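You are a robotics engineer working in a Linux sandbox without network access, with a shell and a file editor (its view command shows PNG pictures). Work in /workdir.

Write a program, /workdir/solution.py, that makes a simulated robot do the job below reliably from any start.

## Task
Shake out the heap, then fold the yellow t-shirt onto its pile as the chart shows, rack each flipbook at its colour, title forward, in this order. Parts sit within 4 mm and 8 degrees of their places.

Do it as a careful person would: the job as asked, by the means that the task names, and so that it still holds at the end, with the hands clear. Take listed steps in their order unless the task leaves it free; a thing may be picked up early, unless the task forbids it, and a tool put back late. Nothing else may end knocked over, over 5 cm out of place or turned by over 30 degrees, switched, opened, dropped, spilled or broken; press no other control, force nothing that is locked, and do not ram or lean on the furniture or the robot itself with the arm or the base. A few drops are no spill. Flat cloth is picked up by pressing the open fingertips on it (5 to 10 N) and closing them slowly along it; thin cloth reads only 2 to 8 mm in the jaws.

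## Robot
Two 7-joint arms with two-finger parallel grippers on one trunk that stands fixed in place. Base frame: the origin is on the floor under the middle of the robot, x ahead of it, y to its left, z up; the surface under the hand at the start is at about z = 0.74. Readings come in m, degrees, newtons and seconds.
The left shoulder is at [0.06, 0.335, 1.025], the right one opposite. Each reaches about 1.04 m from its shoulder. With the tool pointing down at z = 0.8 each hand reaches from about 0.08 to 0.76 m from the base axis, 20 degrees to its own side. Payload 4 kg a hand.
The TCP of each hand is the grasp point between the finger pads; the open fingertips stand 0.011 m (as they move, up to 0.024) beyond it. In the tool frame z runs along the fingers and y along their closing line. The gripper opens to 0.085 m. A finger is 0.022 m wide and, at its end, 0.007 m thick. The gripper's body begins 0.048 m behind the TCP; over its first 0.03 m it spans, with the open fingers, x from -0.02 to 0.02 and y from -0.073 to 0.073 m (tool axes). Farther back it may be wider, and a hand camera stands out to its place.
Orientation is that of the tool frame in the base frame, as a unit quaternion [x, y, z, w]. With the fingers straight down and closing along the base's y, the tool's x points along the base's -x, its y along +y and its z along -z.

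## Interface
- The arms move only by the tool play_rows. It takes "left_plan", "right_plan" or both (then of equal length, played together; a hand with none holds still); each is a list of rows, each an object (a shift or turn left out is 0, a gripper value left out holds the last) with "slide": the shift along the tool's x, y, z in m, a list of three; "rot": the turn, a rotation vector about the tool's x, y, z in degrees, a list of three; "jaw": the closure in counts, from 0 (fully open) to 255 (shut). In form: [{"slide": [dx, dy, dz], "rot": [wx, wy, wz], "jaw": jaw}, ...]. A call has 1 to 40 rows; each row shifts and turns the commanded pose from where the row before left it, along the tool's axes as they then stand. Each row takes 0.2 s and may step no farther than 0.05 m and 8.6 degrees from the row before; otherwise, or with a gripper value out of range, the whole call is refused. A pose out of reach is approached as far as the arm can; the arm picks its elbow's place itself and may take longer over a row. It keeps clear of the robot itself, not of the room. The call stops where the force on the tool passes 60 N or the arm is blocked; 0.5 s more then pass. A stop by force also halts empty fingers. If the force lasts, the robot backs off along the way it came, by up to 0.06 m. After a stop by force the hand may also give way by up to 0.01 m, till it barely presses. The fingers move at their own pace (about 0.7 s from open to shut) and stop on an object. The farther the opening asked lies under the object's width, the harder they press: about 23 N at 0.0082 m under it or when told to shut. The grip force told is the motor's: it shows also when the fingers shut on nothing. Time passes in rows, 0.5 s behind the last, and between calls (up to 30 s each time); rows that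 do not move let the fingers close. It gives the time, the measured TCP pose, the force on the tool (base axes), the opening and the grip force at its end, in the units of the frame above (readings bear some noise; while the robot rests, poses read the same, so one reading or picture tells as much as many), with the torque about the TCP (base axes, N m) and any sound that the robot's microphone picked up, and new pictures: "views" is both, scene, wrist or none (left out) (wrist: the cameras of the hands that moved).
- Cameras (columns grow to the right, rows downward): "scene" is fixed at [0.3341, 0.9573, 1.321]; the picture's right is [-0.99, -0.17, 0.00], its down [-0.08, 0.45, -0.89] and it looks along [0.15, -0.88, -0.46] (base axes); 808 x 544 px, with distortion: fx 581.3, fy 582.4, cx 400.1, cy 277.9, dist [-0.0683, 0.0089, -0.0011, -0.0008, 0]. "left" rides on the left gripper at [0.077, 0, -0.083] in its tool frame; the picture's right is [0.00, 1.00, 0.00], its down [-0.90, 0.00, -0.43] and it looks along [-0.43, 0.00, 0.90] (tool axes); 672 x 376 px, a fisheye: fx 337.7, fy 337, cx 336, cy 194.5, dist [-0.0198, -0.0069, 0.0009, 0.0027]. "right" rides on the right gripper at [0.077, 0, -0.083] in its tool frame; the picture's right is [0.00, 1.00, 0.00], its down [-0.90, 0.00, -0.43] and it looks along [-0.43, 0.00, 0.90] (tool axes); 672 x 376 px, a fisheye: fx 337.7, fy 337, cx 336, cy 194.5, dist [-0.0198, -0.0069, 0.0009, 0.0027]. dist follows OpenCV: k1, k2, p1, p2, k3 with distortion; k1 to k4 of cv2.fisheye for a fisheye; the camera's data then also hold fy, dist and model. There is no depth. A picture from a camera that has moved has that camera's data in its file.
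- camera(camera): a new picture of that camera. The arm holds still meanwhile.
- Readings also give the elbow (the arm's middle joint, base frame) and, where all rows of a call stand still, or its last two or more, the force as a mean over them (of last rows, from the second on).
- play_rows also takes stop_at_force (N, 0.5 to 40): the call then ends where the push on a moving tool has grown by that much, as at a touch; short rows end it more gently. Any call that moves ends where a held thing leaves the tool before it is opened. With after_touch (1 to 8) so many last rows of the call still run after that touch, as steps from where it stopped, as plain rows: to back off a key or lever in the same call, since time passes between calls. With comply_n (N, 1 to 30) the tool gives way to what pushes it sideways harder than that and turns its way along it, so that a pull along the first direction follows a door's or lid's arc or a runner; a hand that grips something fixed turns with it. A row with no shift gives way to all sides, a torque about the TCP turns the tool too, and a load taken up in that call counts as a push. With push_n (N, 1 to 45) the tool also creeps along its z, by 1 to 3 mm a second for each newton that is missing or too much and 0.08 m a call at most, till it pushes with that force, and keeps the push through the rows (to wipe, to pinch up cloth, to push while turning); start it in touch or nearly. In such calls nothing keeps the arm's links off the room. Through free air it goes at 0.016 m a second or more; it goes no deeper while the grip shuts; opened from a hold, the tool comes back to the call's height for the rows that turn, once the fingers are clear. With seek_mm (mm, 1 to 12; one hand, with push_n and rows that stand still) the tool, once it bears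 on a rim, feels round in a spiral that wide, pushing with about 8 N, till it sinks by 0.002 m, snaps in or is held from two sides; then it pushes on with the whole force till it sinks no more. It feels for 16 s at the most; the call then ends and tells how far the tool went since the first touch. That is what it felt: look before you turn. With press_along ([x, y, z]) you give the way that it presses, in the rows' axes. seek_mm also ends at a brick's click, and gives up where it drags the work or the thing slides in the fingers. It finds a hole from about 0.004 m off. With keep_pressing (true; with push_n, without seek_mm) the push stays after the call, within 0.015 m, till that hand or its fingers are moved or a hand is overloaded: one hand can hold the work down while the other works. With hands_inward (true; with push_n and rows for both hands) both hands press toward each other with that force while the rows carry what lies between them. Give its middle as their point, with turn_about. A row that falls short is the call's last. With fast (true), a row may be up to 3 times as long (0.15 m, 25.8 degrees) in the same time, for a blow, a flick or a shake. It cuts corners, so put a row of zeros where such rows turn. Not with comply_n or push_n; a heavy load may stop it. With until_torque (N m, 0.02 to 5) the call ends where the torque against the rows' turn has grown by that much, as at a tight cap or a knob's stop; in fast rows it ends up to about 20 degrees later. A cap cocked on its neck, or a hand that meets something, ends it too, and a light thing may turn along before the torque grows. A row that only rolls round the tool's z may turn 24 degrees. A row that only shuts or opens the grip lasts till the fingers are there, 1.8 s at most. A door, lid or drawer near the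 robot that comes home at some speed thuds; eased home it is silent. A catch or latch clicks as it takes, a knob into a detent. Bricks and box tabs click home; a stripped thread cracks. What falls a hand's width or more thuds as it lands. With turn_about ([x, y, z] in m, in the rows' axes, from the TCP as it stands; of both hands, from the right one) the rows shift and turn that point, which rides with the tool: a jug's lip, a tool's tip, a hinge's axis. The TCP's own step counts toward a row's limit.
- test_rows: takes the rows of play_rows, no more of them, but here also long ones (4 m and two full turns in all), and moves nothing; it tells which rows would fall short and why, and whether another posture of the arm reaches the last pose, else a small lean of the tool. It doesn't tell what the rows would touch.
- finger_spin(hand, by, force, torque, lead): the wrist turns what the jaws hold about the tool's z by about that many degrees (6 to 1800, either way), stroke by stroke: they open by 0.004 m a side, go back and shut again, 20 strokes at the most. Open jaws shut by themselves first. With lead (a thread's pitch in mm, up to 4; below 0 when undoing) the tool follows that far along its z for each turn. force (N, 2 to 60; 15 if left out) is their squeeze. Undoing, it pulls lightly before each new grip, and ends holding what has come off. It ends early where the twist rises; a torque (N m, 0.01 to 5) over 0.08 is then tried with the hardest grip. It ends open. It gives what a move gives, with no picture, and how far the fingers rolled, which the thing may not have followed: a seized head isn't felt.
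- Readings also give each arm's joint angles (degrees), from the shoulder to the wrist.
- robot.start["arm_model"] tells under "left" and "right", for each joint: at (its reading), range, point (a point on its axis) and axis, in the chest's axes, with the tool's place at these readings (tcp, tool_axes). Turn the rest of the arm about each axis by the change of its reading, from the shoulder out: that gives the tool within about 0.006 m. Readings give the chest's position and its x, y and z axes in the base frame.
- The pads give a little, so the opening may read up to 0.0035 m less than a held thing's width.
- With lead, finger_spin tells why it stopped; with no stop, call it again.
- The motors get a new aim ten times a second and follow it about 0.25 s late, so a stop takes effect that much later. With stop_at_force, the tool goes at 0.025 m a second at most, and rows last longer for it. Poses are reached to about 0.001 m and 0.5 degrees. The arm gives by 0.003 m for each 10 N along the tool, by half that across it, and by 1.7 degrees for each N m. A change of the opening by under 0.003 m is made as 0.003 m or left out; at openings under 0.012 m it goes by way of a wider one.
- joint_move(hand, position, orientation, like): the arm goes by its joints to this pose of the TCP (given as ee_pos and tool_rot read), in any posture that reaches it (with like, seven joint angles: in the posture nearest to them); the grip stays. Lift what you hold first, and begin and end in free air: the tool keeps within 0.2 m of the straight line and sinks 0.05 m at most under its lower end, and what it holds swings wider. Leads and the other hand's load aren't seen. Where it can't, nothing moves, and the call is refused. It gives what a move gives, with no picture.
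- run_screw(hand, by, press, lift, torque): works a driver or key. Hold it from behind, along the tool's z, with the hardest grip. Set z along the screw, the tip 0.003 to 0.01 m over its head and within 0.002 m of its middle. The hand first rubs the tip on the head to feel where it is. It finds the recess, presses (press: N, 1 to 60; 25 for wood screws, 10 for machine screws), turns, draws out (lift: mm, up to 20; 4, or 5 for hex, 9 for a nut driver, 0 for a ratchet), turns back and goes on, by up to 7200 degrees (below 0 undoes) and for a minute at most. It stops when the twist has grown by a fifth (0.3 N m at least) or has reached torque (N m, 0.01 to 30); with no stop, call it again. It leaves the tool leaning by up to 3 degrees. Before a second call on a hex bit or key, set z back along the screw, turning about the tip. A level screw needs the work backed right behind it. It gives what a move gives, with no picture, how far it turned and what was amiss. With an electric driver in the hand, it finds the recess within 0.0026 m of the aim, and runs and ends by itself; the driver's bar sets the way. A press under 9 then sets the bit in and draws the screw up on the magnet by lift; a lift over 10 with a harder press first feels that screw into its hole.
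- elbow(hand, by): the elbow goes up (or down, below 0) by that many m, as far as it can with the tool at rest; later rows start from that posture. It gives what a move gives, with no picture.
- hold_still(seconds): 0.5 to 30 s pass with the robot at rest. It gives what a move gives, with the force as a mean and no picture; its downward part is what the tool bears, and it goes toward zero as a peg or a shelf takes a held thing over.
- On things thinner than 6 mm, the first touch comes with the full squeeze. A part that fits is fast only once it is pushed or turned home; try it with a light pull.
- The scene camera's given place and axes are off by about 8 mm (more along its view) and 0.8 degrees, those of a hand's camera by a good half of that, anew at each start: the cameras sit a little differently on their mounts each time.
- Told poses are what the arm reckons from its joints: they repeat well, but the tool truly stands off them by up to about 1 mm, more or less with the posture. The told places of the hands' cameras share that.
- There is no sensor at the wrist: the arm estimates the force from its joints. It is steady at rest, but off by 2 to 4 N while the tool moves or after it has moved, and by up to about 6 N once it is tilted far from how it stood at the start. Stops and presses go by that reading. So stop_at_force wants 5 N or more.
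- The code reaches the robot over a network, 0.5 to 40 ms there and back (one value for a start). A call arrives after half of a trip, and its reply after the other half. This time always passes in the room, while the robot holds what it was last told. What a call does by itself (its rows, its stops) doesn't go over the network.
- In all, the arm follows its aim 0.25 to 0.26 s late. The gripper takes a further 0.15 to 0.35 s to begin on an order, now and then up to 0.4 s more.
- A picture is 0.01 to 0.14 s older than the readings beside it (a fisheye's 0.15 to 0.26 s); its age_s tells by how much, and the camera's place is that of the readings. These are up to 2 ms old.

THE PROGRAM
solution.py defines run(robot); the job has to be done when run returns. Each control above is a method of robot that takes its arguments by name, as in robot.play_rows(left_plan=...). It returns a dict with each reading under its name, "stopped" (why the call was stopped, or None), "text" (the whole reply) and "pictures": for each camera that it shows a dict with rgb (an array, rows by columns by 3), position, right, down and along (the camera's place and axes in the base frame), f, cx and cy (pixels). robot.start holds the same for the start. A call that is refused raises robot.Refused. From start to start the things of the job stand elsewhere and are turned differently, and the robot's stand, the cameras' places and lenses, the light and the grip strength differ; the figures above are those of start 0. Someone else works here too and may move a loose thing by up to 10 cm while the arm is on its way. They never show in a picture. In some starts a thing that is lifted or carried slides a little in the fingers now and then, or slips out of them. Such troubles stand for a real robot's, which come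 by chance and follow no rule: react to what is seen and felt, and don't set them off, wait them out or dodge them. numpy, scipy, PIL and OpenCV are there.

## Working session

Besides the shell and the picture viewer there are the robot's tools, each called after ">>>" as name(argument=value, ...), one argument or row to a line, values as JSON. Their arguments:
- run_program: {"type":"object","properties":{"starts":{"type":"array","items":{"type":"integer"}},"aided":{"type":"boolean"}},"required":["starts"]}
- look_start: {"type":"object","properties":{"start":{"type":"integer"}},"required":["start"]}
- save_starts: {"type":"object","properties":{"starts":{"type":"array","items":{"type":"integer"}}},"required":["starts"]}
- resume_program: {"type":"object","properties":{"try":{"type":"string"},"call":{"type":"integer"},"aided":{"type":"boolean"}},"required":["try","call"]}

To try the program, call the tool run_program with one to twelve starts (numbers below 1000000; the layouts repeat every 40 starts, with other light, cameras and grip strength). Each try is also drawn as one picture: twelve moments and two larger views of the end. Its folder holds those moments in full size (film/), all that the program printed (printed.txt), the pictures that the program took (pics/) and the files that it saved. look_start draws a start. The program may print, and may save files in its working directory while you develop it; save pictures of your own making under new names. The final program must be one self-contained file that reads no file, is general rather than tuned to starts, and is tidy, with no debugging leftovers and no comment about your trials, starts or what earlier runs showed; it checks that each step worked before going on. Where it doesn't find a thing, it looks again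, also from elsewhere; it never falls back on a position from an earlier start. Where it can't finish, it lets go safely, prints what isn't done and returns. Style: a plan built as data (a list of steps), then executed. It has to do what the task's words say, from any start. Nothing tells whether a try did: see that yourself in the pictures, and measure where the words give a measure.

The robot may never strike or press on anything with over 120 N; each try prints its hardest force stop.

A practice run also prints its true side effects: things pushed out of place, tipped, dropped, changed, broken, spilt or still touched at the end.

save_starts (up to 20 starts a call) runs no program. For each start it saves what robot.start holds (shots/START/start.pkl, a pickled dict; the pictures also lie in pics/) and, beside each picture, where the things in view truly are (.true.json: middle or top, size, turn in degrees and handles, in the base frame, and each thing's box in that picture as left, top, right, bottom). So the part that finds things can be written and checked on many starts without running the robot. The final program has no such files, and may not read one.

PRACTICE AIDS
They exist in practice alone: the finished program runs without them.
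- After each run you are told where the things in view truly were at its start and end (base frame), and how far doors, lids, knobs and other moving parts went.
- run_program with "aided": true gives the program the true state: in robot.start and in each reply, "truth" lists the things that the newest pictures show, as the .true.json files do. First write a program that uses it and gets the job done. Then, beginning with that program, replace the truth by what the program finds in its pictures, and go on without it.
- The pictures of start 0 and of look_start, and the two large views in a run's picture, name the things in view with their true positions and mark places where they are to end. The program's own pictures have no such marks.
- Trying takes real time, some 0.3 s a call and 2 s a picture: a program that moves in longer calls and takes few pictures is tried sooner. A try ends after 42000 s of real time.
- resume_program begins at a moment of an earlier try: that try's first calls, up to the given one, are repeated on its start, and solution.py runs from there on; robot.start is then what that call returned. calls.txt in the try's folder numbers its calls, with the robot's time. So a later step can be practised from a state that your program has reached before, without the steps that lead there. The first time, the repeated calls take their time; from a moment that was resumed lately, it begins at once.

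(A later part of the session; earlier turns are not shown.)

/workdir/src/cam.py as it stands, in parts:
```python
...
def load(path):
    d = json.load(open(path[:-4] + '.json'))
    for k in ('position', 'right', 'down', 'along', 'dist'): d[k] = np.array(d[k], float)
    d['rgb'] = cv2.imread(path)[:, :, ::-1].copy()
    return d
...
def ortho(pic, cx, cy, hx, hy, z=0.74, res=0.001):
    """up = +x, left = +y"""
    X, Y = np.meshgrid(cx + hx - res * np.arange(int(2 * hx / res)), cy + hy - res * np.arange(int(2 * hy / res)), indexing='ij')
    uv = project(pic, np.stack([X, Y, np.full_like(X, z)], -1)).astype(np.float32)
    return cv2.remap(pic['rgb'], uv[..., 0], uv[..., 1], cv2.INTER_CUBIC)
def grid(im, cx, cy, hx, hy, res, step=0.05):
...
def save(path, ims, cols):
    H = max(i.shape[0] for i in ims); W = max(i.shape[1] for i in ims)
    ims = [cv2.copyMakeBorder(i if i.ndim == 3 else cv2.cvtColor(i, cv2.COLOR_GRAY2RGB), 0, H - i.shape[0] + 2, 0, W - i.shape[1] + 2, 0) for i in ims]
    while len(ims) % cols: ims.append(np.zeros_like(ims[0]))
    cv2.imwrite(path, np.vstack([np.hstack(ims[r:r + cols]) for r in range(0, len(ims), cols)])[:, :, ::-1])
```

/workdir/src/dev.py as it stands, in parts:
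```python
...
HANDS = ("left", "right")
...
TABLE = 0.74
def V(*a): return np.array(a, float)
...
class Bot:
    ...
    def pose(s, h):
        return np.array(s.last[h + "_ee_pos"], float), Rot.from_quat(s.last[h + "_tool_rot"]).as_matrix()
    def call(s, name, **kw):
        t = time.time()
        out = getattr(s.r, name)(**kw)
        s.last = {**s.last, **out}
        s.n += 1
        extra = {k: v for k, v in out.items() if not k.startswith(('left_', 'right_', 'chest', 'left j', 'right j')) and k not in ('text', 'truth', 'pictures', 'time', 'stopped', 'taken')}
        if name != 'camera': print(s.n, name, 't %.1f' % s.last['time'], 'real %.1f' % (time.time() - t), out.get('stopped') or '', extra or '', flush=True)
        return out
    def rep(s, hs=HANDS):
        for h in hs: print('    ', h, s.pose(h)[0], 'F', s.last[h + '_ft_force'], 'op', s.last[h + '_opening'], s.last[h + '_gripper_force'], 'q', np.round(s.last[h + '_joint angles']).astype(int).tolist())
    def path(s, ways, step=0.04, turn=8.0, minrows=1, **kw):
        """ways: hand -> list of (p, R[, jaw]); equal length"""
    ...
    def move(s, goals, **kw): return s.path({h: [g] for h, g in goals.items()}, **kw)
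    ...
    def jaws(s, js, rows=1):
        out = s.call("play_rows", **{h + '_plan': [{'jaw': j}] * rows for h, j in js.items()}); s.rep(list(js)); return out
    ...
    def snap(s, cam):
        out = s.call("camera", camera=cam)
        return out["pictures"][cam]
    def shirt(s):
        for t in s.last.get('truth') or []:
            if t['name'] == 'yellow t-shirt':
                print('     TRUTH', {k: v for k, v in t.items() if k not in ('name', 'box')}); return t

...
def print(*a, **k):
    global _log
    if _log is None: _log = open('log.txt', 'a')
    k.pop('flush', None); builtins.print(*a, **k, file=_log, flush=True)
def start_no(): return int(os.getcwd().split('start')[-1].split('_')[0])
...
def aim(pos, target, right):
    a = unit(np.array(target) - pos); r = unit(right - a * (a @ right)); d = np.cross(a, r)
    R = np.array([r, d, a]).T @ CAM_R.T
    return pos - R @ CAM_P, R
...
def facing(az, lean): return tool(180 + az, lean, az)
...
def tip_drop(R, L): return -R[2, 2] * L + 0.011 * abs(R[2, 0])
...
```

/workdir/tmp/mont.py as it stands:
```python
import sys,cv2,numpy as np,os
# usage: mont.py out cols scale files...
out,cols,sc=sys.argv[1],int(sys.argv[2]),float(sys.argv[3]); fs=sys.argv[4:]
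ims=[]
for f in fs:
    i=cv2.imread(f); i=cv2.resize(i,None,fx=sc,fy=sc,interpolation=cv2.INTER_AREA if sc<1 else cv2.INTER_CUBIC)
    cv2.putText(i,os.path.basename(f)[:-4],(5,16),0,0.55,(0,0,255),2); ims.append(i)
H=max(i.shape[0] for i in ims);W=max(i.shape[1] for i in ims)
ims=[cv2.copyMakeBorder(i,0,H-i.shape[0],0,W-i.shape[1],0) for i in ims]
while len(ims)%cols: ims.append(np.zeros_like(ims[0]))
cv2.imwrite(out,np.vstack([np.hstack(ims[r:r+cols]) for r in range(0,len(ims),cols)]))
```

View /workdir/tmp/a.png

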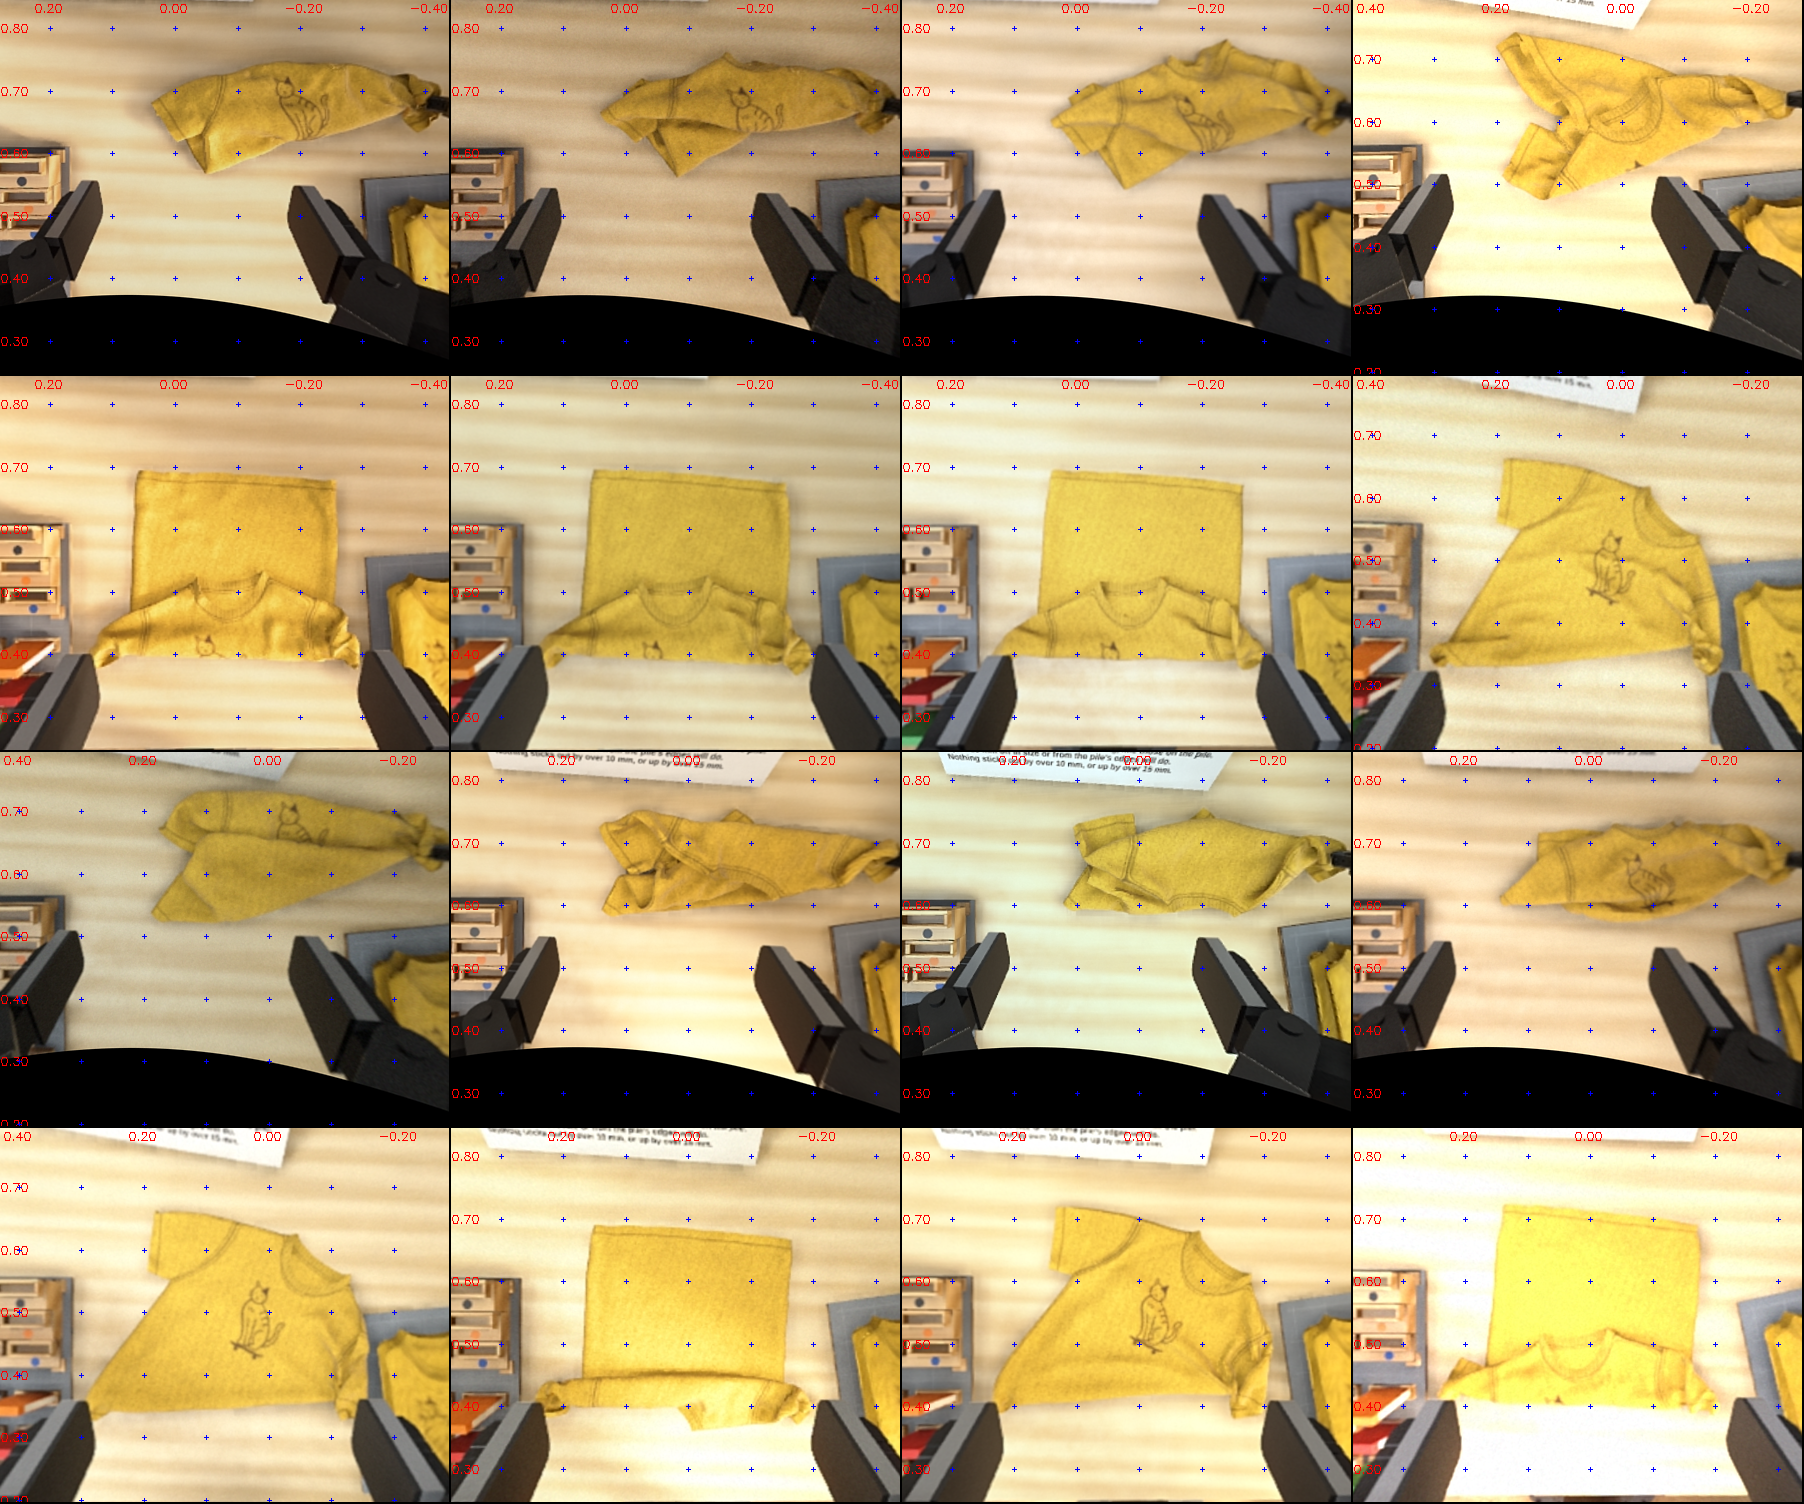

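```bash
cd /workdir
cat > tmp/o5.py <<'E'
import sys; sys.path.insert(0,'/workdir/src')
from cam import *
import glob,pickle
ims=[]
for s,a in [(47,(0.53,-0.08,0.2,0.27)),(79,(0.51,0.08,0.2,0.27))]:
    f=sorted(glob.glob(f'runs/008_start{s}/pics/*right.png'))[-1]
    ims.append(grid(ortho(load(f),*a,z=0.743,res=0.0007),*a,0.0007,0.05))
save('tmp/a.png',ims,2)
E
python3 tmp/o5.py; tail -3 runs/008_start47/calls.txt
```

```text
20 59.9 s play_rows
21 59.9 s camera
22 61.5 s hold_still
```

View /workdir/tmp/a.png

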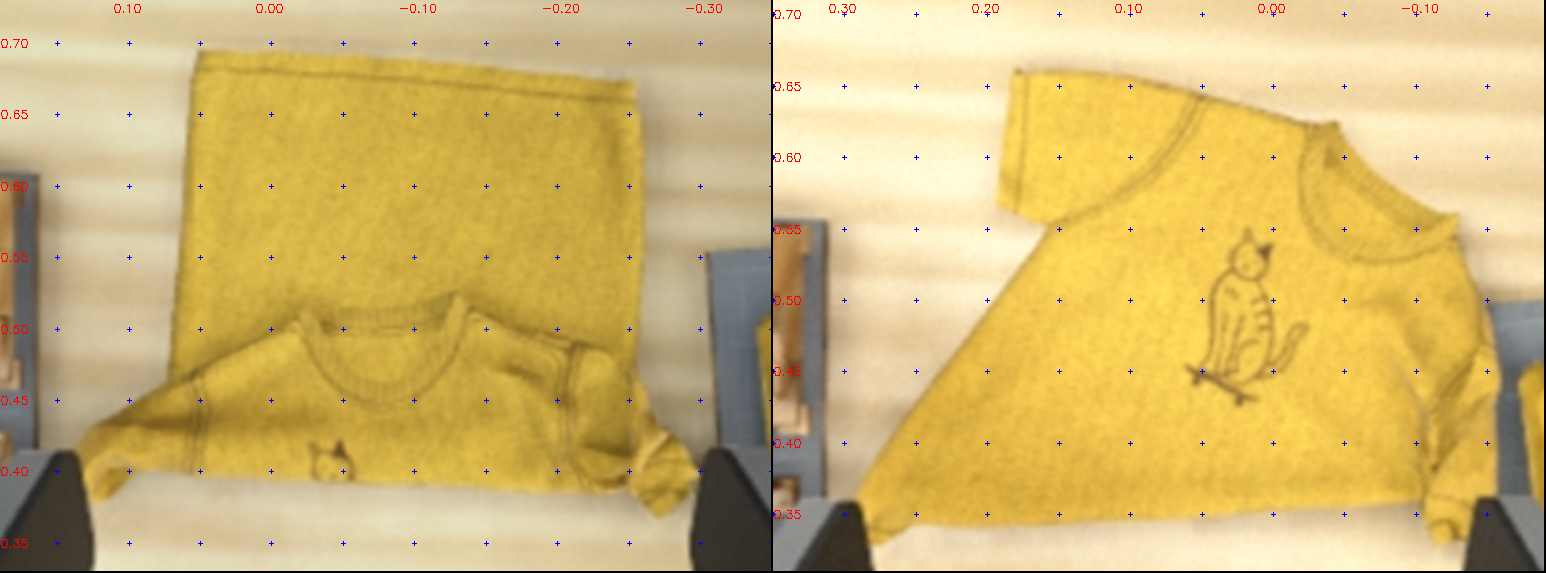

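```bash
cd /workdir; cat >> src/dev.py <<'E'

def tcp_at(xy, R, up, z=TABLE):
    p = V(xy[0], xy[1], 0) - R[:, 2] * 0.022; p[2] = z + tip_drop(R, 0.022) + up; return p
def pinch3(b, goals, j0=170, force=7, z=TABLE, still=2, hover=0.06):
    b.path({h: [(tcp_at(xy, R, hover, z), R, j0), (tcp_at(xy, R, 0.004, z), R)] for h, (xy, R) in goals.items()}, step=0.048)
    b.call('play_rows', push_n=force, **{h + '_plan': [{'jaw': j0}] * still + [{'jaw': 255}] for h in goals}); b.rep(list(goals))
def two(b, ws, **kw): return b.path({'left': [w[0] for w in ws], 'right': [w[1] for w in ws]}, **kw)
def look(b, W, h='right', z=0.56, name=None):
    o = 'left' if h == 'right' else 'right'; sg = 1 if o == 'left' else -1
    va = aim(V(W[0] - 0.04, W[1] - 0.02, TABLE + z), V(W[0] - 0.04, W[1], TABLE), V(0, -1, 0))
    up = lambda h: (b.pose(h)[0] + V(0, 0, 0.12), b.pose(h)[1])
    b.path({o: [up(o), (V(W[0] - 0.05, W[1] + sg * 0.36, 1.08), facing(0, 20), 0)], h: [up(h), (*va, 0)]}, step=0.1, turn=16, fast=True)
    pic = b.snap(h); b.shirt()
    import cam
    a = (W[0], W[1], 0.3, 0.33)
    cam.save((name or 'look%d' % b.n) + '.png', [cam.grid(ortho(pic, *a, z=0.745, res=0.001), *a, 0.001, 0.05)], 1)
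    return pic
E
cat > solution.py <<'E'
import sys; sys.path.insert(0,'/workdir/src')
from dev import *
from dev import print
def run(robot):
    b = Bot(robot); S = start_no(); print('wall', time.time())
    if S == 47:
        W = V(0.50, -0.08, TABLE)
        gl, gr = V(0.673, 0.028, TABLE), V(0.656, -0.235, TABLE)
        Rl, Rr = facing(-5, 15), facing(-5, 15)
        two(b, [((gl + V(-0.05, 0.03, 0.25), Rl, 170), (gr + V(0, 0, 0.2), Rr, 170))], step=0.1, turn=16, fast=True)
        pinch3(b, {'left': (gl, Rl), 'right': (gr, Rr)})
        d = np.linalg.norm(gl - gr) / 2 + 0.003
        def both(x, z, l): return (tcp_at((x, W[1] + d), facing(0, l), z), facing(0, l)), (tcp_at((x, W[1] - d), facing(0, l), z), facing(0, l))
        two(b, [both(0.62, 0.12, 15), both(0.45, 0.46, 30)], step=0.048)
        two(b, [both(0.45, 0.52, 35), both(0.45, 0.52, 35), both(0.45, 0.45, 35), both(0.45, 0.45, 35)], step=0.14, fast=True)
        two(b, [both(0.30, 0.42, 30), both(0.62, 0.07, 20), both(0.715, 0.006, 20)], step=0.045)
    else:
        W = V(0.47, 0.075, TABLE)
        gl, gr = V(0.627, 0.06, TABLE), V(0.47, -0.138, TABLE)
        Rl, Rr = facing(-38, 10), facing(-38, 0)
        two(b, [((gl + V(-0.05, 0.03, 0.25), Rl, 170), (gr + V(0, 0, 0.2), Rr, 170))], step=0.1, turn=16, fast=True)
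        pinch3(b, {'left': (gl, Rl), 'right': (gr, Rr)}, z=TABLE + 0.006, still=4)
        d = np.linalg.norm(gl - gr) / 2 + 0.003
        def both(x, z, l): return (tcp_at((x, W[1] + d), facing(0, l), z), facing(0, l)), (tcp_at((x, W[1] - d), facing(0, l), z), facing(0, l))
        two(b, [((b.pose('left')[0] + V(-0.03, 0.02, 0.12), Rl), (b.pose('right')[0] + V(-0.03, 0.02, 0.12), Rr)), both(0.6, 0.44, 30)], step=0.048)
        two(b, [both(0.6, 0.50, 35), both(0.6, 0.50, 35), both(0.6, 0.43, 35), both(0.6, 0.43, 35)], step=0.14, fast=True)
        two(b, [both(0.70, 0.38, 35), both(0.38, 0.07, 0), both(0.28, 0.006, 0)], step=0.045)
    b.jaws({'left': 160, 'right': 160})
    look(b, W)
    print('wall', time.time())
E
```

```text
(no output)
```

>>> resume_program(
  try="008_start47",
  call=22,
  aided=true,
)

```text
start 47: the program ran to its end; ended at 81 s after 9 calls; force stops 0; side effects: none; picture: runs/009_start47/film.png
truly, at the start (base frame, m): yellow t-shirt middle [0.723, -0.424, 0.774], its own corners (two of the hem, then the upper outer ends) [[0.791, -0.438, 0.742], [0.736, -0.426, 0.741], [0.716, -0.326, 0.741], [0.763, -0.516, 0.745]], the middle of its top edge [0.635, -0.398, 0.742], 21% lying open; pocket flipbook middle [0.365, 0.213, 0.801], turned -90.0 degrees; pocket flipbook middle [0.42, 0.297, 0.801], turned -90.0 degrees; pocket flipbook middle [0.31, 0.213, 0.801], turned -90.0 degrees; pocket flipbook middle [0.42, 0.213, 0.801], turned -90.0 degrees; pocket flipbook middle [0.31, 0.297, 0.801], turned -90.0 degrees; pocket flipbook middle [0.365, 0.297, 0.801], turned -90.0 degrees; sales rack middle [0.533, 0.255, 0.781], turned -90.0 degrees; sales rack board middle [0.445, 0.255, 0.75], turned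 -90.0 degrees; folded yellow t-shirt middle [0.418, -0.429, 0.78], turned -85.0 degrees; folded yellow t-shirt middle [0.43, -0.422, 0.759], turned -88.0 degrees; shirt pile board middle [0.423, -0.424, 0.744], turned -87.0 degrees
truly, at the end (base frame, m): yellow t-shirt middle [0.511, -0.08, 0.745], its own corners (two of the hem, then the upper outer ends) [[0.736, 0.061, 0.742], [0.731, -0.238, 0.75], [0.418, -0.236, 0.741], [0.432, 0.075, 0.741]], the middle of its top edge [0.314, -0.077, 0.742], 91% lying open; pocket flipbook middle [0.365, 0.213, 0.801], turned -90.0 degrees; pocket flipbook middle [0.42, 0.297, 0.801], turned -90.0 degrees; pocket flipbook middle [0.31, 0.213, 0.801], turned -90.0 degrees; pocket flipbook middle [0.411, 0.213, 0.801], turned -90.0 degrees; pocket flipbook middle [0.31, 0.297, 0.801], turned -90.0 degrees; pocket flipbook middle [0.365, 0.297, 0.801], turned -90.0 degrees; sales rack middle [0.533, 0.255, 0.781], turned -90.0 degrees; sales rack board middle [0.445, 0.255, 0.75], turned -90.0 degrees
```

```bash
cd /workdir; ls runs/009_start47; cut -c1-150 runs/009_start47/log.txt; cat runs/009_start47/calls.txt | tail -12
```

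```text
calls.txt
film
film.png
log.txt
look9.png
pics
printed.txt
solution.py
wall 1798712246.8795073
1 play_rows t 63.9 real 8.1  
     left [0.6241 0.0602 0.9921] F [-0.7, 0.9, 0.8] op 0.0287 0.0 q [17, 38, -23, 68, 24, 65, -37]
     right [ 0.6568 -0.2347  0.9414] F [-1.0, 0.0, -0.5] op 0.0284 0.1 q [-1, 37, -21, 79, 22, 53, -31]
2 play_rows t 66.4 real 35.4  
     left [0.6678 0.0264 0.7678] F [0.2, -0.4, 1.9] op 0.0287 0.1 q [21, 58, -16, 69, 30, 43, -44]
     right [ 0.6498 -0.2341  0.7685] F [0.6, -0.3, 1.2] op 0.0284 0.2 q [4, 49, -12, 90, 28, 29, -38]
3 play_rows t 68.3 real 68.9  
     left [0.6689 0.0252 0.7678] F [-0.2, -0.8, 7.3] op 0.0024 23.0 q [21, 58, -16, 69, 30, 43, -44]
     right [ 0.6527 -0.2328  0.7676] F [-0.8, 0.9, 6.8] op 0.0036 22.6 q [4, 50, -12, 90, 28, 29, -38]
4 play_rows t 71.0 real 79.5  
     left [0.4411 0.0552 1.2221] F [0.5, -0.5, -0.4] op 0.0024 22.7 q [31, 8, -22, 74, 26, 81, -53]
     right [ 0.4395 -0.2138  1.2209] F [1.2, 3.0, 0.9] op 0.0032 22.9 q [-2, -8, -23, 88, 8, 72, -23]
5 play_rows t 72.4 real 49.1  
     left [0.4374 0.0548 1.2151] F [-0.3, -1.9, 0.0] op 0.0024 22.9 q [33, 4, -23, 81, 31, 75, -59]
     right [ 0.4377 -0.2149  1.2147] F [1.2, 1.9, 1.4] op 0.0032 23.3 q [-4, -12, -24, 95, 8, 63, -22]
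6 play_rows t 76.6 real 168.7  
     left [0.7088 0.0555 0.7714] F [1.1, -1.7, 0.9] op 0.0024 22.3 q [19, 59, -17, 68, 37, 40, -51]
     right [ 0.7079 -0.2153  0.771 ] F [0.1, 1.7, 0.7] op 0.0032 22.9 q [2, 54, -18, 82, 38, 30, -41]
7 play_rows t 78.7 real 80.2  
     left [0.7095 0.0573 0.7701] F [0.7, 0.5, 0.1] op 0.032 0.1 q [19, 59, -16, 68, 37, 40, -51]
     right [ 0.7071 -0.2171  0.7682] F [-0.1, 0.2, 1.7] op 0.0325 0.0 q [2, 54, -18, 83, 39, 30, -42]
8 play_rows t 80.8 real 30.5  
     left [0.4503 0.2803 1.0795] F [0.3, 0.4, -0.4] op 0.0852 0.0 q [-20, -2, -28, 106, 2, 56, -9]
     right [ 0.4257 -0.0962  1.1912] F [1.3, 0.2, 1.9] op 0.0848 0.1 q [9, 3, -37, 83, 19, 76, -48]
     TRUTH {'centre': [0.511, -0.08, 0.745], 'corners': [[0.371, 0.099, 0.748], [0.38, -0.263, 0.755], [0.731, -0.238, 0.75], [0.739, 0.071, 0.742]], 
wall 1798712770.5273428
20 59.9 s play_rows
21 59.9 s camera
22 61.5 s hold_still
23 63.9 s play_rows
24 66.4 s play_rows
25 68.3 s play_rows
26 71.0 s play_rows
27 72.4 s play_rows
28 76.6 s play_rows
29 78.7 s play_rows
30 80.8 s play_rows
31 80.9 s camera
```

```bash
cd /workdir; cp runs/009_start47/look*.png tmp/a.png
```

```text
(no output)
```

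View /workdir/tmp/a.png

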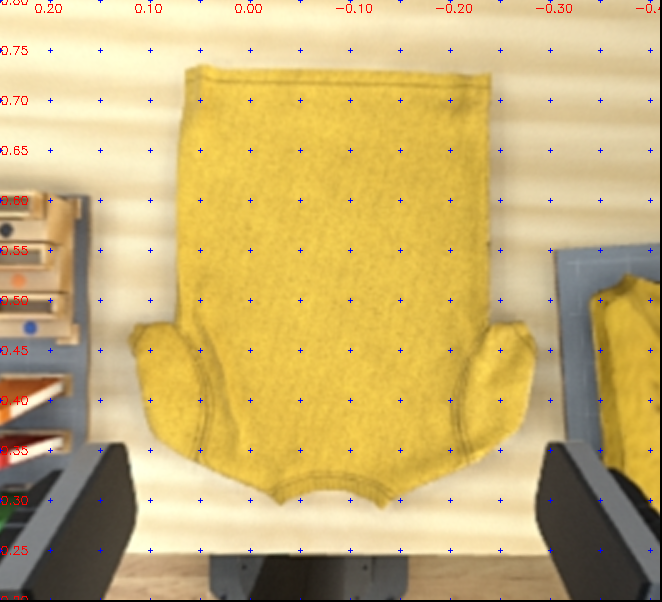

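```bash
cd /workdir
cat > solution.py <<'E'
import sys; sys.path.insert(0,'/workdir/src')
from dev import *
from dev import print
def tip_pose(p, R, up):
    q = V(p[0], p[1], 0) - R[:, 2] * 0.022
    q[2] = TABLE + up - R[2, 2] * 0.022 + 0.011 * abs(R[2, 0]) + 0.007 * abs(R[2, 1]); return q, R
def fold(b, grips, cy, sg, e=0.092):
    pinch3(b, {h: (g, R) for h, (g, R, roll) in grips.items()}, j0=175)
    ways = {}
    for h, (g, R, roll) in grips.items():
        u = sg * (g[1] - cy); u1 = 2 * e - u + 0.006; r = (u - u1) / 2
        ways[h] = []
        for th in (25, 50, 75, 100, 125, 150, 180):
            t = np.radians(th); y = cy + sg * ((u + u1) / 2 + r * np.cos(t))
            Rk = Rot.from_euler('x', sg * roll * th / 180, degrees=True).as_matrix() @ R
            ways[h].append(tip_pose((g[0], y), Rk, 0.9 * r * np.sin(t) + 0.012 * th / 180))
    b.path(ways, step=0.03)
    for h in grips: b.snap(h)
    b.jaws({h: 170 for h in grips})
def run(robot):
    b = Bot(robot); S = start_no(); print('wall', time.time())
    W = V(0.52, -0.08, TABLE); cy = -0.083
    grips = {'left': (V(0.712, 0.047, TABLE), facing(-30, 20), 0), 'right': (V(0.40, 0.082, TABLE), facing(90, 5), 45)}
    b.move({h: (g + V(0, 0, 0.2), R, 175) for h, (g, R, _) in grips.items()}, step=0.1, turn=16, fast=True)
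    fold(b, grips, cy, 1)
    look(b, W)
    grips = {'right': (V(0.708, -0.229, TABLE), facing(0, 15), 0), 'left': (V(0.40, -0.268, TABLE), facing(0, 0), 0)}
    grips['left'] = (V(0.40, -0.262, TABLE), facing(-70, 20), 0)
    b.move({'right': (grips['right'][0] + V(0, 0, 0.2), grips['right'][1], 175)}, step=0.1, turn=16, fast=True)
    b.move({h: (g + V(0, 0, 0.2), R, 175) for h, (g, R, _) in grips.items()}, step=0.1, turn=16, fast=True)
    fold(b, grips, cy, -1)
    b.path({h: [(b.pose(h)[0] + V(0, 0, 0.15), b.pose(h)[1])] for h in HANDS}, step=0.1, fast=True)
    b.move({'left': (V(0.45, 0.2, 1.05), facing(0, 20))}, step=0.1, turn=16, fast=True)
    look(b, W)
    print('wall', time.time())
E
```

```text
(no output)
```

>>> resume_program(
  try="009_start47",
  call=31,
  aided=true,
)

```text
start 47: the program ran to its end; ended at 116 s after 21 calls; force stops 0; side effects: none; picture: runs/010_start47/film.png
truly, at the start (base frame, m): yellow t-shirt middle [0.723, -0.424, 0.774], its own corners (two of the hem, then the upper outer ends) [[0.791, -0.438, 0.742], [0.736, -0.426, 0.741], [0.716, -0.326, 0.741], [0.763, -0.516, 0.745]], the middle of its top edge [0.635, -0.398, 0.742], 21% lying open; pocket flipbook middle [0.365, 0.213, 0.801], turned -90.0 degrees; pocket flipbook middle [0.42, 0.297, 0.801], turned -90.0 degrees; pocket flipbook middle [0.31, 0.213, 0.801], turned -90.0 degrees; pocket flipbook middle [0.42, 0.213, 0.801], turned -90.0 degrees; pocket flipbook middle [0.31, 0.297, 0.801], turned -90.0 degrees; pocket flipbook middle [0.365, 0.297, 0.801], turned -90.0 degrees; sales rack middle [0.533, 0.255, 0.781], turned -90.0 degrees; sales rack board middle [0.445, 0.255, 0.75], turned -90.0 degrees; folded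 yellow t-shirt middle [0.418, -0.429, 0.78], turned -85.0 degrees; folded yellow t-shirt middle [0.43, -0.422, 0.759], turned -88.0 degrees; shirt pile board middle [0.423, -0.424, 0.744], turned -87.0 degrees
truly, at the end (base frame, m): yellow t-shirt middle [0.514, -0.1, 0.748], its own corners (two of the hem, then the upper outer ends) [[0.732, 0.007, 0.753], [0.738, -0.22, 0.747], [0.421, -0.235, 0.741], [0.41, -0.039, 0.75]], the middle of its top edge [0.318, -0.076, 0.742], 70% lying open; pocket flipbook middle [0.365, 0.213, 0.801], turned -90.0 degrees; pocket flipbook middle [0.42, 0.297, 0.801], turned -90.0 degrees; pocket flipbook middle [0.31, 0.213, 0.801], turned -90.0 degrees; pocket flipbook middle [0.411, 0.213, 0.801], turned -90.0 degrees; pocket flipbook middle [0.31, 0.297, 0.801], turned -90.0 degrees; pocket flipbook middle [0.365, 0.297, 0.801], turned -90.0 degrees; sales rack middle [0.533, 0.255, 0.781], turned -90.0 degrees; sales rack board middle [0.445, 0.255, 0.75], turned -90.0 degrees
```

```bash
cd /workdir; D=$(ls -d runs/010*); cut -c1-130 $D/log.txt | grep -v TRUTH; python3 tmp/mont.py tmp/a.png 3 0.9 $D/look*.png $(ls $D/pics/*.png | grep -v 000_ | sed -n '1p;2p;4p;5p')
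```

```text
wall 1798716356.6103292
1 play_rows t 82.8 real 4.7  
     left [0.7117 0.0475 0.9365] F [-0.2, 0.5, 0.0] op 0.0269 0.0 q [9, 50, -31, 58, 26, 58, -7]
     right [0.3993 0.0827 0.9402] F [0.8, -0.4, 0.8] op 0.0272 0.1 q [21, 43, -52, 80, 32, 68, 15]
2 play_rows t 84.4 real 11.2  
     left [0.706  0.0512 0.7692] F [0.6, -0.5, 2.8] op 0.0269 0.1 q [10, 60, -26, 71, 33, 35, -14]
     right [0.4013 0.0806 0.7681] F [0.0, -0.9, 4.0] op 0.0272 0.8 q [24, 56, -43, 91, 44, 47, 7]
3 play_rows t 86.1 real 47.2  
     left [0.7082 0.0502 0.7678] F [-2.2, 1.7, 6.0] op 0.002 22.9 q [10, 60, -25, 70, 33, 35, -14]
     right [0.4016 0.0807 0.7684] F [1.3, -2.2, 7.1] op 0.0044 22.5 q [24, 56, -42, 91, 44, 47, 7]
4 play_rows t 89.9 real 80.6  
     left [ 0.7045 -0.0192  0.772 ] F [1.2, -0.6, 2.6] op 0.002 23.0 q [17, 63, -24, 62, 32, 40, -17]
     right [ 0.4003 -0.0753  0.772 ] F [3.3, 0.0, 4.0] op 0.0044 22.6 q [-36, 73, -57, 125, 57, 5, 40]
     SHORT left 0.0045433771138809215 [ 0.7055 -0.0192  0.7764]
7 play_rows t 91.3 real 32.4  
     left [ 0.7043 -0.0191  0.7715] F [0.2, 0.6, 2.7] op 0.0281 0.1 q [17, 63, -24, 62, 32, 40, -17]
     right [ 0.4003 -0.0754  0.772 ] F [3.0, -0.6, 2.0] op 0.0284 0.1 q [-36, 74, -58, 124, 57, 7, 40]
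8 play_rows t 94.7 real 28.4  
     left [0.47   0.278  1.0802] F [0.5, -0.2, 0.2] op 0.0852 0.0 q [-16, 1, -26, 102, 5, 57, -12]
     right [ 0.4462 -0.0967  1.1924] F [0.8, 2.5, 0.3] op 0.0852 0.1 q [-83, -11, -107, 80, 0, 73, -28]
10 play_rows t 97.6 real 6.4  
     right [ 0.7078 -0.2275  0.9395] F [0.1, 0.6, 1.2] op 0.0264 0.1 q [-150, -48, -133, 66, -38, 64, 15]
11 play_rows t 99.8 real 6.9  {'left hand out of reach, approached as far as the arm can': 'row 5 (row 5: the arm would meet the o
     right [ 0.7078 -0.2288  0.9399] F [-0.5, 0.1, 1.2] op 0.0264 0.0 q [-151, -48, -133, 66, -38, 65, 15]
     left [ 0.4187 -0.1383  0.9716] F [0.9, -0.9, 0.5] op 0.0264 0.0 q [28, 34, -40, 86, 31, 50, -22]
     SHORT left 0.12903464651015248 [ 0.4   -0.262  0.94 ]
12 play_rows t 101.3 real 3.4  {'left hand out of reach, approached as far as the arm can': 'row 1 (row 1: the arm would meet the 
     right [ 0.7062 -0.2288  0.9108] F [0.3, 0.7, 2.2] op 0.0264 0.1 q [-152, -48, -138, 69, -36, 59, 15]
     left [ 0.4165 -0.1454  0.9633] F [0.7, -0.1, 1.0] op 0.0264 0.1 q [29, 35, -40, 86, 32, 49, -22]
     SHORT right 0.1427558818490152 [ 0.7023 -0.229   0.7681]
     SHORT left 0.22434942296234897 [ 0.3974 -0.2549  0.7684]
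13 play_rows t 103.1 real 4.9  
     right [ 0.707  -0.2292  0.9053] F [-0.2, 1.5, 2.8] op 0.0 17.2 q [-152, -49, -138, 70, -36, 59, 15]
     left [ 0.4176 -0.1477  0.9565] F [0.2, 0.7, 1.6] op 0.0 18.9 q [29, 36, -40, 86, 32, 48, -23]
14 play_rows t 107.8 real 19.8  
     right [ 0.7025 -0.1259  0.777 ] F [-0.2, -0.2, 1.4] op 0.0 17.5 q [-144, -61, -140, 70, -42, 47, 9]
     left [ 0.3974 -0.0875  0.7762] F [0.7, 1.0, 1.5] op 0.0 18.5 q [30, 45, -25, 108, 39, 15, -12]
17 play_rows t 109.5 real 10.6  
     right [ 0.7024 -0.1259  0.7768] F [-0.3, -0.2, 1.6] op 0.0281 0.0 q [-144, -61, -140, 71, -42, 47, 9]
     left [ 0.3974 -0.0874  0.7761] F [0.7, 1.1, 1.7] op 0.0281 0.1 q [30, 45, -25, 108, 39, 15, -12]
18 play_rows t 111.2 real 8.0  
     left [ 0.3963 -0.0872  0.9255] F [0.0, 0.4, 1.3] op 0.0281 0.1 q [17, 33, -44, 100, 27, 38, -2]
     right [ 0.7022 -0.1269  0.9252] F [0.0, 0.2, 0.8] op 0.0281 0.0 q [-143, -51, -135, 62, -35, 64, 3]
19 play_rows t 112.8 real 3.9  
     left [0.4506 0.2006 1.0497] F [0.6, -0.4, 1.5] op 0.0281 0.0 q [-4, 3, -30, 107, 12, 53, -31]
20 play_rows t 115.9 real 7.9  
     left [0.4697 0.2797 1.0802] F [1.3, 0.5, 0.7] op 0.0852 0.1 q [-12, 1, -22, 103, 5, 57, -11]
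     right [ 0.4459 -0.0976  1.1933] F [0.9, 1.0, 0.3] op 0.0848 0.1 q [-87, -8, -114, 80, 3, 73, -30]
wall 1798716650.0614967
```

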